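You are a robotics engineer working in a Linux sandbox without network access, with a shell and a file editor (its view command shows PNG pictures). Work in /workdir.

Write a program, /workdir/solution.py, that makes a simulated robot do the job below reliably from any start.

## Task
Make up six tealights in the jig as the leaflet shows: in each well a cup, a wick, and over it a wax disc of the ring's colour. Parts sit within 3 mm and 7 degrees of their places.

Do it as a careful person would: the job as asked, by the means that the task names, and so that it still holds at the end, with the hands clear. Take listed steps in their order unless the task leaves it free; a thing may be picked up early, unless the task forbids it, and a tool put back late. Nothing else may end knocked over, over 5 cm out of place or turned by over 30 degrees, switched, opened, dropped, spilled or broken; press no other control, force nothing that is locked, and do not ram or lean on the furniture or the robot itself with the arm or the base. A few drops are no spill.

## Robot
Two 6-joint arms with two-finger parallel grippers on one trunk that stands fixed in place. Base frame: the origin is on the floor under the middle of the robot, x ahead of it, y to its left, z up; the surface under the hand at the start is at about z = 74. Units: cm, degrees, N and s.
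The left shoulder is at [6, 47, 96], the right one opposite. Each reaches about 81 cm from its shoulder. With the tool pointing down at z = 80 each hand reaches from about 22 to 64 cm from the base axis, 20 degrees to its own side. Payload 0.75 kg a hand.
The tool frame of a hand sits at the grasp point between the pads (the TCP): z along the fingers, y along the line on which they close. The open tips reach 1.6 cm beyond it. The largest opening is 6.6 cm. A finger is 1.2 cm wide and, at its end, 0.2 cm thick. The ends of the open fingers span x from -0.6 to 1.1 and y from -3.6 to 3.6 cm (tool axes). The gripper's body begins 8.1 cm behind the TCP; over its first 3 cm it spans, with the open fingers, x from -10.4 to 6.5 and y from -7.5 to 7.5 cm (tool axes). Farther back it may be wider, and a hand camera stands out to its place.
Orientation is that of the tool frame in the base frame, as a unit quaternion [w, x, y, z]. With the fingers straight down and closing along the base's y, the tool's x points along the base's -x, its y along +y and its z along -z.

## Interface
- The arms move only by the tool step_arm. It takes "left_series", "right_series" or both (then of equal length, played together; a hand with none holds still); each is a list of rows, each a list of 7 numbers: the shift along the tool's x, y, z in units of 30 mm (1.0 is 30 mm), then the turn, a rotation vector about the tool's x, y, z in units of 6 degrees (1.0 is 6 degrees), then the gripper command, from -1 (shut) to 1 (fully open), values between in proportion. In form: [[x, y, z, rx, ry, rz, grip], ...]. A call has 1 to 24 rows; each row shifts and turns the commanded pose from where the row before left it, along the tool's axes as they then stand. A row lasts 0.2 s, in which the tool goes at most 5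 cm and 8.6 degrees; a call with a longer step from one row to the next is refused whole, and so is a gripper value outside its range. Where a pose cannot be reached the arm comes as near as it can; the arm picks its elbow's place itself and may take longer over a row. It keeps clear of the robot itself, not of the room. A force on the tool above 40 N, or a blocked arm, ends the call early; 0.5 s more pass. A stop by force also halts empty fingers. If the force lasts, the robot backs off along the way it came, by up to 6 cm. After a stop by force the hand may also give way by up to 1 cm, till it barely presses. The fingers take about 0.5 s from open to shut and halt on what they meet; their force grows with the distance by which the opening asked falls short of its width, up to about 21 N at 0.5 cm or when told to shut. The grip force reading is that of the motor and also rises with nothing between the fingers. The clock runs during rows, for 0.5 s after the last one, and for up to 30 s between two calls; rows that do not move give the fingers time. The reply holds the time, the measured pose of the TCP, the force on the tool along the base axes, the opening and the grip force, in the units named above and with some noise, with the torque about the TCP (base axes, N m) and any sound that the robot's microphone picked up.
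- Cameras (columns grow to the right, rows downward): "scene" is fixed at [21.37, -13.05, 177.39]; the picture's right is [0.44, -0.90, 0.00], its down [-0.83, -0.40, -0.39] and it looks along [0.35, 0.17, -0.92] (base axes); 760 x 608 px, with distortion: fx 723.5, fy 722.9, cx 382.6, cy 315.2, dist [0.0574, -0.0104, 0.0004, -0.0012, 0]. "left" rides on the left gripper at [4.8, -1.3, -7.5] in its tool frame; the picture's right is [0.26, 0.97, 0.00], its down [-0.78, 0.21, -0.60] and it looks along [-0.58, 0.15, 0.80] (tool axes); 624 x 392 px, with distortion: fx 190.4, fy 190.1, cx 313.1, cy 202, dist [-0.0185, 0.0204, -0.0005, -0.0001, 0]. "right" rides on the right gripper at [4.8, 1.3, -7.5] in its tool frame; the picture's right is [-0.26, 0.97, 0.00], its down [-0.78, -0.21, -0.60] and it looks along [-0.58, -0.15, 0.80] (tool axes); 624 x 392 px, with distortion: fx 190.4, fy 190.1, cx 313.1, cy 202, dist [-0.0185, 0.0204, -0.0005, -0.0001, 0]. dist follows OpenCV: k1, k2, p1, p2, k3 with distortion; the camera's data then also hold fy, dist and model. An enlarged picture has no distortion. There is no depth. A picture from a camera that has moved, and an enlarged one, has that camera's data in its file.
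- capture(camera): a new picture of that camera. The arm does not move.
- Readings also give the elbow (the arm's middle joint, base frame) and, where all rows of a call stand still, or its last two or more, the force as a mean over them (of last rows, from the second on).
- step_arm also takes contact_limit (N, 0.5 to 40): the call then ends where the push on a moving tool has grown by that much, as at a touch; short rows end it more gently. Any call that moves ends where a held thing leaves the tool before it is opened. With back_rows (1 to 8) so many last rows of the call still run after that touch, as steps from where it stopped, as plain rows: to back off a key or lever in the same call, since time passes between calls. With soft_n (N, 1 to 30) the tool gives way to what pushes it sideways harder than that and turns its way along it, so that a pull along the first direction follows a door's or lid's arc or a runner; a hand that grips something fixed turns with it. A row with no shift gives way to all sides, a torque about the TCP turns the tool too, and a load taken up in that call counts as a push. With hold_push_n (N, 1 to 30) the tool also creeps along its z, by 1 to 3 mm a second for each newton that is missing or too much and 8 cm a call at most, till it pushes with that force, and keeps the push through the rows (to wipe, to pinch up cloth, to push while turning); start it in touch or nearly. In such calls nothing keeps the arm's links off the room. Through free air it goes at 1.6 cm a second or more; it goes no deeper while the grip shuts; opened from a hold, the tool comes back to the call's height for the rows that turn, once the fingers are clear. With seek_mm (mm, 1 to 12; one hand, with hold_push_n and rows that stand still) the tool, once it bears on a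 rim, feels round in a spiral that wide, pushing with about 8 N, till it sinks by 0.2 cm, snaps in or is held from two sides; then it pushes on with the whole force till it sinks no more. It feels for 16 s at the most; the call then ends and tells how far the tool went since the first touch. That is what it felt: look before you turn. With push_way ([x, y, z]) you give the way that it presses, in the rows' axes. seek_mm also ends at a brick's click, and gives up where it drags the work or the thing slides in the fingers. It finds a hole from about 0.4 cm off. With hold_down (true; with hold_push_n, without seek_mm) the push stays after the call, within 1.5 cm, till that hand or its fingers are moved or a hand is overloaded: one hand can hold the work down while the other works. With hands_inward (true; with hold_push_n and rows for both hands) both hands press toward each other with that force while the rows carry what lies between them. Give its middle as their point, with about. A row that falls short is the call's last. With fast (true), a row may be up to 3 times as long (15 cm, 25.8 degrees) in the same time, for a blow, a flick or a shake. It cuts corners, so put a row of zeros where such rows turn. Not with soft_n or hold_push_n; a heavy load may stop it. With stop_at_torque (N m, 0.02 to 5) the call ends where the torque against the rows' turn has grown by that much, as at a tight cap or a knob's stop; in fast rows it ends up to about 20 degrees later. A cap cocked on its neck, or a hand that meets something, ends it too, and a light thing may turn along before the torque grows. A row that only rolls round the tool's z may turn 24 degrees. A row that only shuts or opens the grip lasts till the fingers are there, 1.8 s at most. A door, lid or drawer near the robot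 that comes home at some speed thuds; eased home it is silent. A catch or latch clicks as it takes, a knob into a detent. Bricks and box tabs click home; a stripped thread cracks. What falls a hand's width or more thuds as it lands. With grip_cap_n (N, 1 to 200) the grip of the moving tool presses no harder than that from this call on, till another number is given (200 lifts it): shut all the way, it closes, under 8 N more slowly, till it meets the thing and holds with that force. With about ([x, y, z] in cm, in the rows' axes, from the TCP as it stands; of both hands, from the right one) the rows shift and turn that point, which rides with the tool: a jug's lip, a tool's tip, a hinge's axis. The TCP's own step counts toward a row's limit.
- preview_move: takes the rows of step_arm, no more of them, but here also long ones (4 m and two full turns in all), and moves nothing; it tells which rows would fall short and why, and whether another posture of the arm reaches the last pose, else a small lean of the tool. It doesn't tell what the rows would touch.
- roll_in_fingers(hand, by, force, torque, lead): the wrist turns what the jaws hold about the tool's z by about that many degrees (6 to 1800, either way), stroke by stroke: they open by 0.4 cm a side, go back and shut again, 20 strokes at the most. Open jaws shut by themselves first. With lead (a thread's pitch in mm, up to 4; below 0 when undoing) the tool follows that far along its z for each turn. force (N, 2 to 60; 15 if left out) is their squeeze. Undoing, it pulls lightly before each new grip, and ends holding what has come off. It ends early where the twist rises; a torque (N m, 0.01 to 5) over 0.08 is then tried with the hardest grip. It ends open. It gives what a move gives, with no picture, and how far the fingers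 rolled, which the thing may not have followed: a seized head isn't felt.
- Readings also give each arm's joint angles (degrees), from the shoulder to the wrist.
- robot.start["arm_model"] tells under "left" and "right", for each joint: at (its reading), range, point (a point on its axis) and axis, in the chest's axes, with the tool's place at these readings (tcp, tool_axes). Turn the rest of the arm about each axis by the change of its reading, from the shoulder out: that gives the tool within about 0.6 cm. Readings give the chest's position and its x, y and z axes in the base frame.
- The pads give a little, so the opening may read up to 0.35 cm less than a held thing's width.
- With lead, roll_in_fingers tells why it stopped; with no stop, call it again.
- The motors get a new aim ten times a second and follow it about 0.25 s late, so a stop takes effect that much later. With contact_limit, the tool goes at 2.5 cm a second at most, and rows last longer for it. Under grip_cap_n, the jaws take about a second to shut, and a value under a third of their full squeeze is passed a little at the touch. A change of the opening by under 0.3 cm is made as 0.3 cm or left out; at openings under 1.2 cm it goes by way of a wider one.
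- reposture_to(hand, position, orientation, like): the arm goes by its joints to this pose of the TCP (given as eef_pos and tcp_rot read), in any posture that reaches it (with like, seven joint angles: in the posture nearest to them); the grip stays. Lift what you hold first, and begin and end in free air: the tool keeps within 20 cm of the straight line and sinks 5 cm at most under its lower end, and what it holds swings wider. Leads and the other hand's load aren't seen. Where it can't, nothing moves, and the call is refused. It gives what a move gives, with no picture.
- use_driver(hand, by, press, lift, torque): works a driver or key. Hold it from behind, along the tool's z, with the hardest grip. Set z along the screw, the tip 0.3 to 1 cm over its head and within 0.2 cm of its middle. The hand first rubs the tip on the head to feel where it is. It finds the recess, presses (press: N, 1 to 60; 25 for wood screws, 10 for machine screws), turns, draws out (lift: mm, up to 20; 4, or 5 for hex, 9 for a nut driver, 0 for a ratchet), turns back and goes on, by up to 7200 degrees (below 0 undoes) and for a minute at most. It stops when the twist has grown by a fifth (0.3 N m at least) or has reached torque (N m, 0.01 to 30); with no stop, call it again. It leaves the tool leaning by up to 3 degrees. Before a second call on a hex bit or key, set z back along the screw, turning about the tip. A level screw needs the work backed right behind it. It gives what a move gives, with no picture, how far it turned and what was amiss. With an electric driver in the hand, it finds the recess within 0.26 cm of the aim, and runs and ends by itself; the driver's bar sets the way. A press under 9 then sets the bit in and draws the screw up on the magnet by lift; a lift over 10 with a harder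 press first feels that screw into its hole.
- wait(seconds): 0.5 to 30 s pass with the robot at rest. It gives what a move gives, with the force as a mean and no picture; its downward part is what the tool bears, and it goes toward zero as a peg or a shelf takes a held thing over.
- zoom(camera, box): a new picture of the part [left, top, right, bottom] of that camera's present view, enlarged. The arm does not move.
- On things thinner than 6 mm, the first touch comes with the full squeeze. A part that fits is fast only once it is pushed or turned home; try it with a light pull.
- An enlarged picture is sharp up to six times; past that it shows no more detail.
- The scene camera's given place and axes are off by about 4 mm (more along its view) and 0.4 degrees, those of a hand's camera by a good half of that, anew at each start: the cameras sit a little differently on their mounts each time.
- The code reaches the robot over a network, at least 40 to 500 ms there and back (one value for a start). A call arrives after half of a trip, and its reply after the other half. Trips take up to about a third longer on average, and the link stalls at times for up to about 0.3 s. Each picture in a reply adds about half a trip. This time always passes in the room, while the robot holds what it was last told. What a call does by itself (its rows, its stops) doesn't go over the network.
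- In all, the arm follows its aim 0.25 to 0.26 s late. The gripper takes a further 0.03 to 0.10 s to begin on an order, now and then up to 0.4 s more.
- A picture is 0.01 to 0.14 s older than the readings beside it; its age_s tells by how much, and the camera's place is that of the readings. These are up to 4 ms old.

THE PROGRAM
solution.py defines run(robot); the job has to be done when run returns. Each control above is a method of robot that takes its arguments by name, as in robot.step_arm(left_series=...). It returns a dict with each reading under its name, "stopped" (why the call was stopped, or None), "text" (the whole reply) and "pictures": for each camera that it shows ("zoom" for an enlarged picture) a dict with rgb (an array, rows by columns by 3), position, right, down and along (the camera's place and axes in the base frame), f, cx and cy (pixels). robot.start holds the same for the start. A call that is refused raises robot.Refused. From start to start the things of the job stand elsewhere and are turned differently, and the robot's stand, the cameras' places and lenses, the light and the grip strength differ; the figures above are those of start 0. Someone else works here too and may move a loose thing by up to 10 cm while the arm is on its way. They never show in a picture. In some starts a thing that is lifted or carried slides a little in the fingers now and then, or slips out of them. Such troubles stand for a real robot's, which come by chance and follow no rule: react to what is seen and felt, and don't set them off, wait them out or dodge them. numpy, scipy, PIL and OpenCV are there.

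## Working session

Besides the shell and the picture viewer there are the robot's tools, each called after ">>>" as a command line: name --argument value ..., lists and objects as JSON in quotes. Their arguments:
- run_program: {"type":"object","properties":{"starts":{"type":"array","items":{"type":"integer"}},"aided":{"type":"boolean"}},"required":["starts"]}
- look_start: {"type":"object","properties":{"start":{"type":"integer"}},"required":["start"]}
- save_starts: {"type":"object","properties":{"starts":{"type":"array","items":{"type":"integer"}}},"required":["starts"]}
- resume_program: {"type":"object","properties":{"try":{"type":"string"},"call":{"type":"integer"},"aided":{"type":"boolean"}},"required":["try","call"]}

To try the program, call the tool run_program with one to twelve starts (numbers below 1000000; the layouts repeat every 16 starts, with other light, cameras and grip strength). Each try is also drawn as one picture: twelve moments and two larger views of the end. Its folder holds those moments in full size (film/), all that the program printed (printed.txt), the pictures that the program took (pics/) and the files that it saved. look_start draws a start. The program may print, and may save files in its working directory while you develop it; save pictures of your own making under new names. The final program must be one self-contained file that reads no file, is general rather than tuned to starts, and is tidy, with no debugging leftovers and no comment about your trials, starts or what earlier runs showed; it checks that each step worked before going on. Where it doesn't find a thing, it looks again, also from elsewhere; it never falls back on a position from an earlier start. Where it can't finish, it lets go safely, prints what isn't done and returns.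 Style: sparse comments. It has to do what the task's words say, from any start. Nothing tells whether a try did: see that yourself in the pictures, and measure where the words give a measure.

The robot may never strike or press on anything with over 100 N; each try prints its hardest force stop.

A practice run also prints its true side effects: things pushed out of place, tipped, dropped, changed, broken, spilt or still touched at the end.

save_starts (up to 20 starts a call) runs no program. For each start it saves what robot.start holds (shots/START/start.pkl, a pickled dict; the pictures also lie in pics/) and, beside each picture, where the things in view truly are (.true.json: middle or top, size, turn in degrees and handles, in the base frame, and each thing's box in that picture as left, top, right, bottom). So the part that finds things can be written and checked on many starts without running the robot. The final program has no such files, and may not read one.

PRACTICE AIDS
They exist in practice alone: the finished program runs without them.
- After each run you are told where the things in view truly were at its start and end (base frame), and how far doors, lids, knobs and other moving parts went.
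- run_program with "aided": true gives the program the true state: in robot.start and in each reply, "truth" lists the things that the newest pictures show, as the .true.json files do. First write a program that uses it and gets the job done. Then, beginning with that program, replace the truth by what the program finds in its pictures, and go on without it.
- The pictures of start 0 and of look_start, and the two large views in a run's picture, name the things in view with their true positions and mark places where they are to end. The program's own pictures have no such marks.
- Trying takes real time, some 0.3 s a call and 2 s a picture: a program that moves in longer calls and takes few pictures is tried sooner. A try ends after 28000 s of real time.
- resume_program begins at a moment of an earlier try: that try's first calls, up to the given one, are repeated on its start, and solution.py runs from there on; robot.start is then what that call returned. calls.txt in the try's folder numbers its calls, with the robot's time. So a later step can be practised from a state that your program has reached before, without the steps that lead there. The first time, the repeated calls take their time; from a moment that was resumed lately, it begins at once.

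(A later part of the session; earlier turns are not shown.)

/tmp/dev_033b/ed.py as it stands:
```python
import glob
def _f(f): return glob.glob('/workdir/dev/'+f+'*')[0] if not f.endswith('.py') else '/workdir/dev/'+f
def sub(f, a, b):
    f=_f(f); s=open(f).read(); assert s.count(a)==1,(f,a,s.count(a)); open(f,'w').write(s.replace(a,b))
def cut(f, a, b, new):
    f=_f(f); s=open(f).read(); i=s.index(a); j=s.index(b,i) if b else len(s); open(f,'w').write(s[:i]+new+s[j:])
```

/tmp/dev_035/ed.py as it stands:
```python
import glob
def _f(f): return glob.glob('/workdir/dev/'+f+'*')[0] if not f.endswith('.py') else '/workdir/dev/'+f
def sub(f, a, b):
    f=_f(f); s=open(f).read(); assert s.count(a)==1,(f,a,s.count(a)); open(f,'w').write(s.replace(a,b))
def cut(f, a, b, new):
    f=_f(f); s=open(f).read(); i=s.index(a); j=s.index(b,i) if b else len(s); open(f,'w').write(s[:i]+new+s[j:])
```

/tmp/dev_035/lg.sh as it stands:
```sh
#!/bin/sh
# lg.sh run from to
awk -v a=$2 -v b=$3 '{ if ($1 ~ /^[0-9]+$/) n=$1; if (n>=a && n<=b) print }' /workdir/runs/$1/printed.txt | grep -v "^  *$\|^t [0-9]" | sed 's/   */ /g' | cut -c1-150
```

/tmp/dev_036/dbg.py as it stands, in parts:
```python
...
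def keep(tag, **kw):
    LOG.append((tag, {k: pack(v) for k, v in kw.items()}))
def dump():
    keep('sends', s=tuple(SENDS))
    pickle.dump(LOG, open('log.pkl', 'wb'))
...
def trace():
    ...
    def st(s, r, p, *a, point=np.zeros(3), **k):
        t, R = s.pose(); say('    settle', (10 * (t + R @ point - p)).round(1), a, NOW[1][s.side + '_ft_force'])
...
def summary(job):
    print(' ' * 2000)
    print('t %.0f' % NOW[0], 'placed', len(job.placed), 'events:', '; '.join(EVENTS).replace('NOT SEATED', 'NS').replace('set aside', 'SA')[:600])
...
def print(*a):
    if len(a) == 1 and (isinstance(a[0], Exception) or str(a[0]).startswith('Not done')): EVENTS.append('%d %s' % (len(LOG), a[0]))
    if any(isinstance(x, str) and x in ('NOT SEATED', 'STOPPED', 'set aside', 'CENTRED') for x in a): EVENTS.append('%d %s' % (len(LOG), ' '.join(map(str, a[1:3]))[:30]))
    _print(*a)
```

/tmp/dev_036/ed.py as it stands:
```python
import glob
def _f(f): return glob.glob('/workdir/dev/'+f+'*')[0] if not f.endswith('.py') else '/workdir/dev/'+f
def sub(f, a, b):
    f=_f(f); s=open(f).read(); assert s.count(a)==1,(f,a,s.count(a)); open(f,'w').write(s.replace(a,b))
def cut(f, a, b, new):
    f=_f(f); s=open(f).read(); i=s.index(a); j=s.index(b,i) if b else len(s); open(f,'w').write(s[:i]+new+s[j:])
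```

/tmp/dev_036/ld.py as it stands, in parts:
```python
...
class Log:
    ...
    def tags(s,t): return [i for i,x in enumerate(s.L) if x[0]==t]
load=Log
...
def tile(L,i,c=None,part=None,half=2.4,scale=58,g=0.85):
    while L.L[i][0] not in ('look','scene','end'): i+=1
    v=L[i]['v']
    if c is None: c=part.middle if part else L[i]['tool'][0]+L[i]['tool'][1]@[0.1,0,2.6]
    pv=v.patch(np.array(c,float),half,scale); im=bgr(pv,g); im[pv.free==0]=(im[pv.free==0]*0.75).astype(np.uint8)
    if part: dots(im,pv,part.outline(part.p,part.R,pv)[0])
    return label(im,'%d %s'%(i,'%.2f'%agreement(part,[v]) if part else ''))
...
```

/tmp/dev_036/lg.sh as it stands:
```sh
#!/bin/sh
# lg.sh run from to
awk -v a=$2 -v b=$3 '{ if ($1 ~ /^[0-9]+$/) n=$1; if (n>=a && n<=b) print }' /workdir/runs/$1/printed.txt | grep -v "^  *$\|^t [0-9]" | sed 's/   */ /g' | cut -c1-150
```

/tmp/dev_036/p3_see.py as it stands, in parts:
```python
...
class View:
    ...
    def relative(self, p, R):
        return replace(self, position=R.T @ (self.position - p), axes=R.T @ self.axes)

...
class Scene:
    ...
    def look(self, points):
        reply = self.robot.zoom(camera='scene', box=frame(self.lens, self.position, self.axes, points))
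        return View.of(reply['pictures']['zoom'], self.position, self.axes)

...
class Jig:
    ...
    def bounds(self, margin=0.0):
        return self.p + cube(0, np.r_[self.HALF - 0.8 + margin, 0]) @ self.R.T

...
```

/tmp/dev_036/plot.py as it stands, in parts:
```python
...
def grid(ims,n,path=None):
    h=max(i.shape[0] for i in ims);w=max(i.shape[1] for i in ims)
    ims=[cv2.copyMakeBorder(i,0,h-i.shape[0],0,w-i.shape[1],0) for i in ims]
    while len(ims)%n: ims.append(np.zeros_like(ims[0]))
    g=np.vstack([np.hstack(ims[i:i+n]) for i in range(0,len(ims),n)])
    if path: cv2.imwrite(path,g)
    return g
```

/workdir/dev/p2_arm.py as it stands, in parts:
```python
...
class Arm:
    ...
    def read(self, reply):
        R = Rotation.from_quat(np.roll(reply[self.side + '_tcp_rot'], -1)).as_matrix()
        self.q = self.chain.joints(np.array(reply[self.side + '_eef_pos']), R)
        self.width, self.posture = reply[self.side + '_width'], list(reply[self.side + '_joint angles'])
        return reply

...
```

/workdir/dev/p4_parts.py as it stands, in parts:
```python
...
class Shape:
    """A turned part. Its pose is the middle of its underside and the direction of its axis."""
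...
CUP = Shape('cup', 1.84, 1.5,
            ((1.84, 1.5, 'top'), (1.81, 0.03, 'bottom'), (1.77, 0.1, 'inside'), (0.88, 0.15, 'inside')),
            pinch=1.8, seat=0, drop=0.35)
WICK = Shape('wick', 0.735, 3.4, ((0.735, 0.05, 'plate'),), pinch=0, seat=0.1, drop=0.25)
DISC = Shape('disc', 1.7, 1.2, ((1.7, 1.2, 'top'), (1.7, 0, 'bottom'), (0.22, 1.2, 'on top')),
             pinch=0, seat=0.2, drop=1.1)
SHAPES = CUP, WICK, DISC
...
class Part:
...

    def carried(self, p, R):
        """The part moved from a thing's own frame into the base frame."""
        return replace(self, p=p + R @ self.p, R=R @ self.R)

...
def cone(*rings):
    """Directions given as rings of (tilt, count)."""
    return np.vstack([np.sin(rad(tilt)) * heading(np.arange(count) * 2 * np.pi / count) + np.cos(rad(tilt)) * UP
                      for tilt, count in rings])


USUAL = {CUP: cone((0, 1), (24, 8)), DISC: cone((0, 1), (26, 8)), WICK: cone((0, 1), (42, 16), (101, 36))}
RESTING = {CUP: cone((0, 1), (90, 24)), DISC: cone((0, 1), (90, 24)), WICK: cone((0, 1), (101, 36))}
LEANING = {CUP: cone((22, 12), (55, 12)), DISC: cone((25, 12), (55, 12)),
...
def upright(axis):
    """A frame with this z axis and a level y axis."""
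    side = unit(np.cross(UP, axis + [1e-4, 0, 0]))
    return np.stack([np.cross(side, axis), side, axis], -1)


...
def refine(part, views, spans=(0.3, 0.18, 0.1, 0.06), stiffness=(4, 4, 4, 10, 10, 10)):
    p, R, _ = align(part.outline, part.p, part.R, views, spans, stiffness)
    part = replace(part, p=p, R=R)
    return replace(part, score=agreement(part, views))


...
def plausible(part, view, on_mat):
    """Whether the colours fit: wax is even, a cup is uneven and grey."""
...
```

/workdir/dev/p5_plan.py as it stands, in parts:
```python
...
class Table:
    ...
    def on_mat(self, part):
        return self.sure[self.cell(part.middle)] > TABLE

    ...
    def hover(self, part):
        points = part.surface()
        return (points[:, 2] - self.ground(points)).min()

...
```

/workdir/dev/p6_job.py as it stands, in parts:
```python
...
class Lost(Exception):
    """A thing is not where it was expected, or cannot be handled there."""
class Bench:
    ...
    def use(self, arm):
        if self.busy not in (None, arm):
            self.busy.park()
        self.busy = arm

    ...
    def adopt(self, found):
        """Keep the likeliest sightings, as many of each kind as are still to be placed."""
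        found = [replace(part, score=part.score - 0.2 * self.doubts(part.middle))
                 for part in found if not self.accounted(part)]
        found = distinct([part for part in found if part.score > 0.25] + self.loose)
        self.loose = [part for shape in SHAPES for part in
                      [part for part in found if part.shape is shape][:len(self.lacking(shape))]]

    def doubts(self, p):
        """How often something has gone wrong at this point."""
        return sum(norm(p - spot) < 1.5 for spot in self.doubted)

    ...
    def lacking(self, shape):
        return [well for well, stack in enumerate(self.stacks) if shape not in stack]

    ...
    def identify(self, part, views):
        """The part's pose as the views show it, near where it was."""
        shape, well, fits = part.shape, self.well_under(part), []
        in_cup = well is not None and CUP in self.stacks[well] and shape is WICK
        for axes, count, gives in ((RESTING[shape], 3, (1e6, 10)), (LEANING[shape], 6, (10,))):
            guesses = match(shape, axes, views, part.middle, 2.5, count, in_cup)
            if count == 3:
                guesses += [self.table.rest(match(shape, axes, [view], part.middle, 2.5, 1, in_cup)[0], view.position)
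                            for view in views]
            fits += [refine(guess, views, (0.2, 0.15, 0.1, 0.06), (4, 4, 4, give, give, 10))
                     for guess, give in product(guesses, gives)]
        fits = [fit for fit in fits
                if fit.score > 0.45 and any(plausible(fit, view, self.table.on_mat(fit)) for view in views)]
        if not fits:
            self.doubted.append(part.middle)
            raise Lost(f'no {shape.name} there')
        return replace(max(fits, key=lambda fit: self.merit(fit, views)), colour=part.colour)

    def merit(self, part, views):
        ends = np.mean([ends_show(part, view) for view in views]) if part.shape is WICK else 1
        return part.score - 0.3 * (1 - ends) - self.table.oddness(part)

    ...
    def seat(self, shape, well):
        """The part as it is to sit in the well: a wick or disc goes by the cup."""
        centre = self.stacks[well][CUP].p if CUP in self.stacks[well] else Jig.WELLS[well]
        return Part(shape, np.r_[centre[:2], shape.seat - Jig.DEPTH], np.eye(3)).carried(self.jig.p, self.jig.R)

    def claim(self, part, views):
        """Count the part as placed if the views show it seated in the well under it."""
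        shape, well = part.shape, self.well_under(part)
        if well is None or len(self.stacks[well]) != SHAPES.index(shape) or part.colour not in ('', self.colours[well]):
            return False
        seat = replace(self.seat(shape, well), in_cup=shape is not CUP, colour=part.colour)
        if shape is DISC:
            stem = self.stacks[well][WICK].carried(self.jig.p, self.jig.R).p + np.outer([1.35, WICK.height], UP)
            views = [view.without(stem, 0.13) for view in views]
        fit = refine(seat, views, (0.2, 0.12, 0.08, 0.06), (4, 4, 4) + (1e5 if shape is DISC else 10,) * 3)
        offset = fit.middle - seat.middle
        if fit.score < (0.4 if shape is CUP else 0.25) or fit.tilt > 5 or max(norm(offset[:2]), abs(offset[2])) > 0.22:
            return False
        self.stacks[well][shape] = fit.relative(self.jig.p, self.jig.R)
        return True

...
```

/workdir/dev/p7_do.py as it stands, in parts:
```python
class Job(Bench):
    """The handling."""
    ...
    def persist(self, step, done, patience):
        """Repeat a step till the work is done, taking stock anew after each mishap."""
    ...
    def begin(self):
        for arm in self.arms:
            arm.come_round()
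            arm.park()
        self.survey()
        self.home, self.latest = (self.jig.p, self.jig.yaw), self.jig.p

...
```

```bash
cd /workdir && ls dev; grep -l "start.pkl\|shots" dev/e*.py; tail -n 30 dev/e13.py; awk '$2>1428 && $2<1446' runs/037_start37/calls.txt | head -20; cat build.sh
```

```text
dbg.py
e1.py
e10.py
e11.py
e12.py
e13.py
e14.py
e15.py
e16.py
e17.py
e18.py
e2.py
e3.py
e4.py
e5.py
e6.py
e7.py
e8.py
e9.py
ed.py
fails.py
kin.py
ld.py
lg.sh
old024
p1_geom.py
p2_arm.py
p3_see.py
p4_parts.py
p5_plan.py
p6_job.py
p7_do.py
plot.py
svy.py
vis0.py
def run(robot):
  try:
    job=Job(robot); trace()
    for a in job.arms: a.sync(); a.come_round(); a.park()
    job.survey()
    arm=job.nearest_arm(job.jig.p); home=job.jig.p,job.jig.yaw
    job.calibrate(arm,4)
    say(job.shove(arm,(np.array([33,0]),home[1]),2,20),job.jig.p,deg(job.jig.yaw))
    job.find_jig()
    for a in job.arms[::-1]: job.calibrate(a,10)
    for shape in (CUP,WICK,DISC):
        for k in range(2):
            if shape is DISC:
                for p in job.loose:
                    if p.shape is DISC: p.colour=''
                job.lacking=lambda s: [w for w,st in enumerate(job.stacks) if WICK in st and DISC not in st]
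            if shape is WICK: job.lacking=lambda s: [w for w,st in enumerate(job.stacks) if CUP in st and WICK not in st]
            try: job.transfer(shape)
            except (Lost,Stopped,Moved) as e:
                say('EXC',repr(e)); a=job.busy; a.fingers(5); p,R=a.pose(); a.move(job.over(p),R); a.sync()
    job.use(None)
    keep('end',v=job.scene.look(job.jig.bounds(1)),T=truth(robot))
  finally: dump()
863 1429.3 s step_arm
864 1429.4 s zoom
865 1430.9 s step_arm
866 1431.0 s zoom
867 1434.7 s step_arm
868 1436.5 s step_arm
869 1437.4 s reposture_to
870 1441.6 s step_arm
871 1442.4 s reposture_to
872 1442.5 s zoom
873 1442.8 s zoom
874 1443.0 s zoom
875 1444.9 s zoom
#!/bin/sh
cd /workdir; cat dev/p[0-9]_*.py > solution.py
if [ -n "$1" ]; then cat dev/dbg.py dev/$1.py >> solution.py; fi
python3 -m py_compile solution.py
```

```bash
cd /workdir && cat > /tmp/ed4.py <<'E'
exec(open('/workdir/dev/ed.py').read())
sub('p4_parts',"""DISC = Shape('disc', 1.7, 1.2, ((1.7, 1.2, 'top'), (1.7, 0, 'bottom'), (0.22, 1.2, 'on top')),
""","""DISC = Shape('disc', 1.7, 1.2, ((1.7, 1.2, 'top'), (1.7, 0, 'bottom'), (0.22, 1.2, 'on top'),
                                (1.06, 0, 'beneath'), (0.22, 0.44, 'beneath')),
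""")
sub('p4_parts',"""    def carried(self, p, R):""","""    def flipped(self):
        return replace(self, p=self.p + self.shape.height * self.axis, R=upright(-self.axis))

    def carried(self, p, R):""")
E
python3 /tmp/ed4.py; cat > /tmp/t54.py <<'E'
exec(open('/workdir/dev/ld.py').read())
for run in sys.argv[1:]:
    L=load(run); out={CUP:[],DISC:[]}
    for i in L.tags('ident'):
        part=L[i]['part']
        if part.shape is WICK: continue
        views=[L[j]['v'] for j in [j for j in L.tags('look') if j<i][-2:]]
        a=refine(part,views,(0.2,0.15,0.1,0.06),(4,4,4,10,10,10)); f=refine(part.flipped(),views,(0.2,0.15,0.1,0.06),(4,4,4,10,10,10))
        out[part.shape].append('%d/%d%s'%(100*a.score,100*f.score,'(%d)'%i if f.score>a.score-0.05 and part.shape is DISC else ''))
    print(run,'cup',*out[CUP],'| disc',*out[DISC])
E
python3 /tmp/t54.py 037_start37 037_start22 037_start24 036_start27 036_start19
```

```text
037_start37 cup 72/85 69/82 66/84 59/70 61/69 67/74 72/71 | disc 88/51 88/50 92/55 88/53 88/53 85/51 83/46 85/53 75/52 76/46 91/57 70/84(371) 60/68(411) 60/66(415) 53/66(419) 60/40 69/65(430) 59/39 60/40 63/53 68/75(458)
037_start22 cup 70/86 58/67 73/84 69/82 65/73 62/67 57/61 | disc 92/60 91/55 91/55 90/55 90/52 90/59 75/48 80/49 75/49 73/58
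037_start24 cup 71/83 71/85 69/83 71/85 62/69 54/63 68/74 | disc 91/59 91/55 91/53 87/55 88/55 91/53 80/50 89/53
036_start27 cup 67/81 68/81 71/84 65/83 63/75 68/70 | disc 91/59 92/59 84/48 90/53 91/54 87/53 89/54 90/58
036_start19 cup 71/83 66/75 68/77 62/75 69/80 62/77 70/72 62/75 74/77 64/76 72/82 68/81 62/75 63/71 68/76 72/80 | disc 92/58 91/57 92/57 91/53 91/54 75/46 75/47 86/54 83/54
```

```bash
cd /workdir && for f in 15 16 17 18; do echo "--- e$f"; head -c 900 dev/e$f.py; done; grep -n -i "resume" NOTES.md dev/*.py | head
```

```text
--- e15
def run(robot):
  try:
    job=Job(robot); trace()
    def peek(s,arm):
        if s.held.shape is DISC:
            part=s.held.carried(*arm.pose()); arm.look(cube(part.middle,3)); keep('peek',part=part)
    Job.peek=peek
    job.begin()
    K=(1,2)
    Job.lacking=lambda s,shape: [w for w in K if shape not in s.stacks[w]]
    fa=Bench.adopt
    def adopt(s,found):
        l=Job.lacking; Job.lacking=lambda s,shape: range(6); fa(s,found); Job.lacking=l
    Bench.adopt=adopt
    job.persist(job.advance, lambda: not job.lacking(DISC), 4)
    job.use(None)
    keep('end',v=job.scene.look(job.jig.bounds(1)),T=truth(robot))
    summary(job)
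  finally: dump()
--- e16
def run(robot):
  try:
    job=Job(robot); trace()
    job.begin()
    arm=job.arms[1]
    job.calibrate(arm,10)
    spot=np.array([36,-16,TABLE])
    base=leans(arm,spot)[0]
    arm.opening=1.4
    for axis,a in ((1,0),(1,20),(1,40),(1,-20),(1,-35),(0,25),(0,-25),(1,0)):
        R=base@about(axis,rad(a))
        p=spot-1.6*R[:,2]
        arm.travel(p+3*UP,R,80)
        arm.move([p+UP,p-0.6*UP],R,0.6,learn=False)
        t,Rt=arm.pose()
        print('TOUCH',axis,a,'tip middle z %.2f'%((t+1.6*Rt[:,2])[2]-TABLE),'x z',Rt[2,0].round(2),'y z',Rt[2,1].round(2),NOW[1]['right_ft_force'])
        arm.move(p+3*UP,R,1.2,learn=False)
    DISC.squeeze=200
    part=min([p for p in job.loose if p.shape is DISC],key=lambda p:norm(p.p-arm.chain.shoulder)); job.loose.remove(part)
    job.pick(arm,part,0); print(NOW[1]['right_grasp_force'])
    job.set_aside(arm)
    print(' '*1500)
  finally: dump()
--- e17
def run(robot):
  try:
    job=Job(robot); rng=np.random.default_rng(0); rows=[]
    for arm in job.arms: arm.come_round(); arm.park()
    for arm in job.arms:
        arm.travel(*arm.pose(arm.chain.station(-arm.outward*30,38,92))); arm.sync(); n=0
        while n<170:
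            p=np.array([rng.uniform(20,42),arm.outward*rng.uniform(-12,50),rng.uniform(75,84)])
            t,az=rad(rng.uniform(10,66)),rng.uniform(-np.pi,np.pi)
            R=turn(t*heading(az))@about(2,rng.uniform(-np.pi,np.pi))@TOOL_DOWN
            q=arm.chain.joints(p,R); w=p-arm.chain.hand*R[:,2]
            if arm.chain.margin(q)<3 or w[0]>27: continue
            path=np.linspace(arm.command,arm.raised(q,p[2]+10),10)[1:].tolist()+[q]
            (a,A),series=arm.sent,[]
            for b,B in zip(*arm.chain.pose(np.array(path))):
                series.append([*(A.T@(b-a)/3),*(deg(rotvec(A.T@B))/6),1.0]); a,A=b,B
--- e18
def run(robot):
  try:
    job=Job(robot); trace(); t0=time.time()
    job.begin()
    print(' '*2000); print('%.0f s'%(time.time()-t0),[[round(p.score,2) for p in job.loose if p.shape is h] for h in SHAPES])
  finally: dump()
```

```bash
cd /workdir && cat > /tmp/ed5.py <<'E'
exec(open('/workdir/dev/ed.py').read())
cut('p6_job',"            fits += [refine(guess, views, (0.2, 0.15","    def merit",'''            guesses += [guess.flipped() for guess in guesses if shape is DISC]
            fits += [refine(guess, views, (0.2, 0.15, 0.1, 0.06), (4, 4, 4, give, give, 10))
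                     for guess, give in product(guesses, gives)]
        fits = [fit for fit in fits if fit.score > 0.35 and self.table.hover(fit) > -0.5
                and any(plausible(fit, view, self.table.on_mat(fit)) for view in views)]
        if not fits:
            self.doubted.append(part.middle)
            raise Lost(f'no {shape.name} there')
        best = max(fits, key=lambda fit: self.merit(fit, views))
        return replace(best, colour=part.colour, score=max(best.score, 0.5))

''')
sub('p4_parts',"DISC: cone((0, 1), (90, 24)), WICK: cone((0, 1), (101, 36))}","DISC: cone((0, 1), (90, 24), (180, 1)), WICK: cone((0, 1), (101, 36))}")
sub('p6_job',"""        fit = refine(seat, views, (0.2, 0.12, 0.08, 0.06), (4, 4, 4) + (1e5 if shape is DISC else 10,) * 3)
""","""        stiffness = (4, 4, 1e3 if shape is WICK else 4) + (1e5 if shape is DISC else 10,) * 3
        fit = refine(seat, views, (0.2, 0.12, 0.08, 0.06), stiffness)
""")
sub('p6_job',"part.score - 0.2 * self.doubts(part.middle))","part.score - 0.15 * self.doubts(part.middle))")
sub('p6_job',"[part for part in found if part.score > 0.25] + self.loose","[part for part in found if part.score > 0.22] + self.loose")
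E
python3 /tmp/ed5.py; python3 - <<'E'
import pickle,json
s=pickle.load(open('/workdir/shots/5/start.pkl','rb'))
print(s.keys())
open('/workdir/dev/resume.txt','w').write('''ARM_MODEL=%r
class Again:
    def __init__(s,robot):
        s.r=robot; st=dict(robot.wait(seconds=0.5)); st['pictures']={c:robot.capture(camera=c)['pictures'][c] for c in ('scene','left','right')}
        st.setdefault('arm_model',ARM_MODEL); st.setdefault('chest position',[0,0,96]); s.start=st
    def __getattr__(s,n): return getattr(s.r,n)
def restock(job,counts):
    """counts: how many parts are in each well"""
    job.begin(); job.loose=[]
    for w,n in enumerate(counts):
        for shape in SHAPES[:n]: job.stacks[w][shape]=replace(job.seat(shape,w).relative(job.jig.p,job.jig.R),in_cup=shape is not CUP,score=0.6,colour=job.colours[w] if shape is DISC else '')
'''%(json.loads(json.dumps(s['arm_model'],default=lambda a:a.tolist())),))
E
cat dev/resume.txt > dev/e19.py; cat >> dev/e19.py <<'E'
def run(robot):
  try:
    job=Job(Again(robot)); trace()
    restock(job,[3,3,3,3,3,2]); job.latest=np.array([36,-10,76.])
    job.persist(job.advance, lambda: not job.lacking(DISC), 8)
    job.use(None)
    keep('end',v=job.scene.look(job.jig.bounds(1)))
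    summary(job)
  finally: dump()
E
./build.sh e19; grep -n "class Scene" -A32 dev/p3_see.py | head -50
```

```text
dict_keys(['stopped', 'text', 't', 'left_eef_pos', 'left_tcp_rot', 'left_ft_force', 'left_torque', 'left_width', 'left_grasp_force', 'left_joint angles', 'left_elbow', 'right_eef_pos', 'right_tcp_rot', 'right_ft_force', 'right_torque', 'right_width', 'right_grasp_force', 'right_joint angles', 'right_elbow', 'chest position', 'chest axes', 'pictures', 'arm_model'])
141:class Scene:
142-    """The fixed camera."""
143-
144-    def __init__(self, robot):
145-        self.robot, self.lens = robot, robot.start['pictures']['scene']
146-        self.position, self.axes = np.array(self.lens['position'], float), camera_axes(self.lens)
147-
148-    def look(self, points):
149-        reply = self.robot.zoom(camera='scene', box=frame(self.lens, self.position, self.axes, points))
150-        return View.of(reply['pictures']['zoom'], self.position, self.axes)
151-
152-    def level(self, p, R, height):
153-        """Correct the camera's place so that a flat thing seen at this pose lies level at that height."""
154-        spin = swing(R[:, 2], UP)
155-        ray = spin @ (p - self.position)
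156-        self.position, self.axes = self.position + ray * ((height - self.position[2]) / ray[2] - 1), spin @ self.axes
157-        return self.position + ray, spin @ R
158-
159-
160-# ---------------------------------------------------------------- the jig
161-
162-class Jig:
163-    HALF = np.array([10.2, 6.9])
164-    TOP = TABLE + 2.2
165-    WELLS = np.array([[x, y, 0] for x in (-6.6, 0, 6.6) for y in (-3.3, 3.3)])
166-    RING, DEPTH = (2.2, 2.7), 0.65
167-    GYRATION, STEP = 6.5, 0.75
168-
169-    def __init__(self):
170-        self.p, self.R = None, None
171-
172-    @property
173-    def yaw(self):
```

>>> resume_program --try "037_start37" --call 871

```text
start 37: the program ran to its end; ended at 1809 s after 194 calls; force stops 0; side effects: none; picture: runs/038_start37/film.png
truly, at the start (base frame, cm): tealight jig middle [46.5, 0.7, 75.1], turned 5.0 degrees; tealight cup middle [61.7, 40.4, 75.2], turned 11.0 degrees; wick middle [67.5, 41.2, 74.4], turned 9.0 degrees; cream wax disc middle [67.9, -16.7, 75.2], turned 48.0 degrees; tealight cup middle [62.2, 32.0, 75.6], turned 170.0 degrees; wick middle [47.9, 23.5, 76.6], turned -34.0 degrees; red wax disc middle [41.5, -10.6, 75.2], turned -84.0 degrees; tealight cup middle [68.3, 30.2, 75.6], turned 168.0 degrees; wick middle [46.3, 34.2, 76.6], turned 87.0 degrees; green wax disc middle [57.9, -32.3, 75.5], turned 33.0 degrees; tealight cup middle [48.1, 16.9, 75.6], turned 76.0 degrees; wick middle [68.7, -23.9, 75.7], turned -12.0 degrees; red wax disc middle [52.0, -21.2, 75.5], turned 38.0 degrees; tealight cup middle [61.6, 16.3, 75.5], turned 4.0 degrees; wick middle [46.9, -26.1, 76.6], turned 13.0 degrees; green wax disc middle [60.5, -13.0, 75.5], turned -5.0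 degrees
truly, at the end (base frame, cm): tealight jig middle [33.8, 0.1, 75.1], turned 0.0 degrees; tealight cup middle [40.4, 3.4, 76.3], turned -39.0 degrees; wick middle [40.4, 3.4, 77.4], turned 59.0 degrees; cream wax disc middle [40.4, 3.4, 76.3], turned 87.0 degrees; tealight cup middle [27.3, -3.3, 76.3], turned 107.0 degrees; wick middle [33.8, 3.4, 77.4], turned -50.0 degrees; red wax disc middle [33.9, -3.2, 76.3], turned -114.0 degrees; tealight cup middle [40.4, -3.2, 76.3], turned 80.0 degrees; wick middle [27.2, 3.4, 77.4], turned 74.0 degrees; green wax disc middle [40.4, -3.2, 76.3], turned 73.0 degrees; tealight cup middle [33.8, 3.4, 76.3], turned 73.0 degrees; wick middle [40.5, -3.2, 77.4], turned 18.0 degrees; red wax disc middle [27.2, 3.5, 76.3], turned 108.0 degrees; tealight cup middle [33.8, -3.2, 76.3], turned 2.0 degrees; wick middle [33.8, -3.3, 77.4], turned 42.0 degrees; green wax disc middle [33.7, 3.3, 76.3], turned 75.0 degrees
  1783 SEATED 5 <wick [39.96  2.57 75.64] t0@-124 s0.62> off [-0.03 -0.03 -0.  ]
  85  1787     settle [-0.  -0.2 -0.5] (0.05, 0.12, 16) [-5.3, -8.1, -2.7]
  85  1788     settle [-1.8 -1.  -1.1] (0.3, 0.5, 3) [-0.3, -2.6, 5.1]
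  85  1793     settle [-0.4 -0.1  0.3] (0.05, 0.12, 12) [-3.6, -5.1, -0.5]
  85  1795     settle [ 0.5 -0.1  0.2] (0.12, 0.08, 3) [-9.7, -12.7, 4.1]
  87  1803 SEATED 5 <cdisc [40.01  2.58 75.69] t0@-97 s0.49> off [ 0.03 -0.01 -0.05]
                                                                                                                                                                                                                                                                                                                                                                                                                                                                                                                                                                                                                                                                                                                                                                                                                                                                                                                                                                                                                                                                                                                                                                                                                                                                                                                                                                                                                                                                                                                                                                                                                                                                                                                                                                                                                                                                                                                                                                                                                                                                                
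t 1809 placed 18 events: 60 SA; 72 SA
```

```bash
cd /workdir; sh dev/lg.sh 038_start37 45 90 | cut -c1-130; cat > /tmp/t55.py <<'E'
exec(open('/workdir/dev/ld.py').read())
L=load('038_start37'); ims=[]
for i in L.tags('ident')+L.tags('claim')[-1:]:
    j=[j for j in L.tags('look') if j<i][-1]; ims.append(tile(L,j,part=L[i]['part'],half=2.8,scale=40))
grid(ims,len(ims),'/tmp/a.png')
E
python3 /tmp/t55.py
```

```text
 45 1626 cal right 8 [ 72. 39. -62. -28. 66. 115.] rms mm 0.13 deg 0.05
 46 1629 cal right 9 [ 42. 21. -33. 32. 92. 70.] rms mm 0.19 deg 0.05
 47 1632 cal right 10 [ 41. 37. -65. 38. 67. 54.] rms mm 0.19 deg 0.05
 50 1643 ident <cdisc [ 35.63 -11.62 75.12] t180@33 s0.84> hover -0.08
 51 1643 grasp right tilt 53 beta 128 [-0.05 0. 1.25] q [ 32. 38. -102. 91. 47. -144.] room [0.33]
 53 1654 ident <cdisc [ 35.71 -11.6 75.11] t180@105 s0.70> hover -0.09
 54 1654 grasp right tilt 53 beta 128 [-0.05 0. 1.25] q [ 32. 39. -104. 95. 45. -146.] room [0.33]
 54 1665 settle [0.8 0.1 0.4] (0.1, 0.06, 6) [-0.3, -1.1, 0.3]
 56 1673 held [-0.17 0.01 1.17] beta 127 d [-0.16 0.01 -0.1 ] 0.4 deg s0.74 w 3.28
 57 1687 settle [ 0.9 -1.1 0.8] (0.3, 0.08, 4) [-4.9, -6.0, 7.3]
 59 1695 ident <cdisc [ 30.75 -17.06 75.63] t90@16 s0.61> hover -0.07
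 60 1695 set aside
 62 1702 ident <cdisc [ 31.87 -16.71 75.66] t90@-163 s0.72> hover -0.04
 63 1702 grasp right tilt 46 beta 45 [-0.85 -0. 2.05] q [ 70. 48. -119. -99. 41. 140.] room [0.44]
 65 1712 ident <cdisc [ 31.85 -16.62 75.71] t90@-162 s0.76> hover 0.01
 66 1712 grasp right tilt 39 beta 52 [-0.92 -0. 2. ] q [ 68. 50. -116. -86. 35. 123.] room [0.55]
 66 1720 settle [ 0.5 -0.2 -0.6] (0.1, 0.06, 6) [3.3, 3.6, -3.1]
 68 1728 held [-0.92 -0. 2.04] beta 55 d [ 0.01 -0. 0.11] 2.7 deg s0.82 w 3.36
 69 1740 settle [0.2 0.5 0.1] (0.3, 0.08, 4) [-2.3, -1.2, 3.5]
 71 1747 ident <cdisc [ 31.79 -16.55 73.97] t0@160 s0.90> hover -0.03
 72 1747 set aside
 74 1756 ident <cdisc [ 31.79 -16.55 74. ] t0@-152 s0.91> hover -0.00
 75 1756 grasp right tilt 15 beta 15 [0.4 0. 2.21] q [ 49. 52. -108. 5. 21. -14.] room [0.38]
 75 1764 settle [ 0.1 0.1 -0.4] (0.1, 0.06, 6) [-5.4, -5.1, 3.2]
 77 1772 held [ 0.42 -0.01 2.18] beta 16 d [ 0.02 -0.01 0.01] 0.8 deg s0.70 w 3.28
 82 1783 held [ 0.42 -0.01 2.19] beta 16 d [-0. -0. 0.] 0.1 deg s0.71 w 3.28
 84 1783 jig d [-0.03 -0.04 -0.01] 0.03 deg q0.79
 84 1783 SEATED 5 <wick [39.96 2.57 75.64] t0@-124 s0.62> off [-0.03 -0.03 -0. ]
 85 1787 settle [-0. -0.2 -0.5] (0.05, 0.12, 16) [-5.3, -8.1, -2.7]
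 85 1788 settle [-1.8 -1. -1.1] (0.3, 0.5, 3) [-0.3, -2.6, 5.1]
 85 1793 settle [-0.4 -0.1 0.3] (0.05, 0.12, 12) [-3.6, -5.1, -0.5]
 85 1795 settle [ 0.5 -0.1 0.2] (0.12, 0.08, 3) [-9.7, -12.7, 4.1]
 87 1803 SEATED 5 <cdisc [40.01 2.58 75.69] t0@-97 s0.49> off [ 0.03 -0.01 -0.05]
```

View /tmp/a.png

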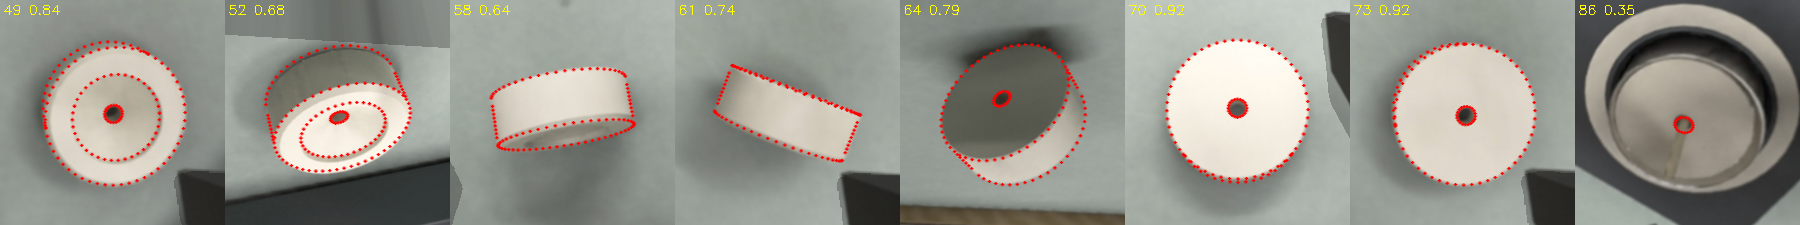

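```bash
cd /workdir && ./build.sh e14
```

```text
(no output)
```

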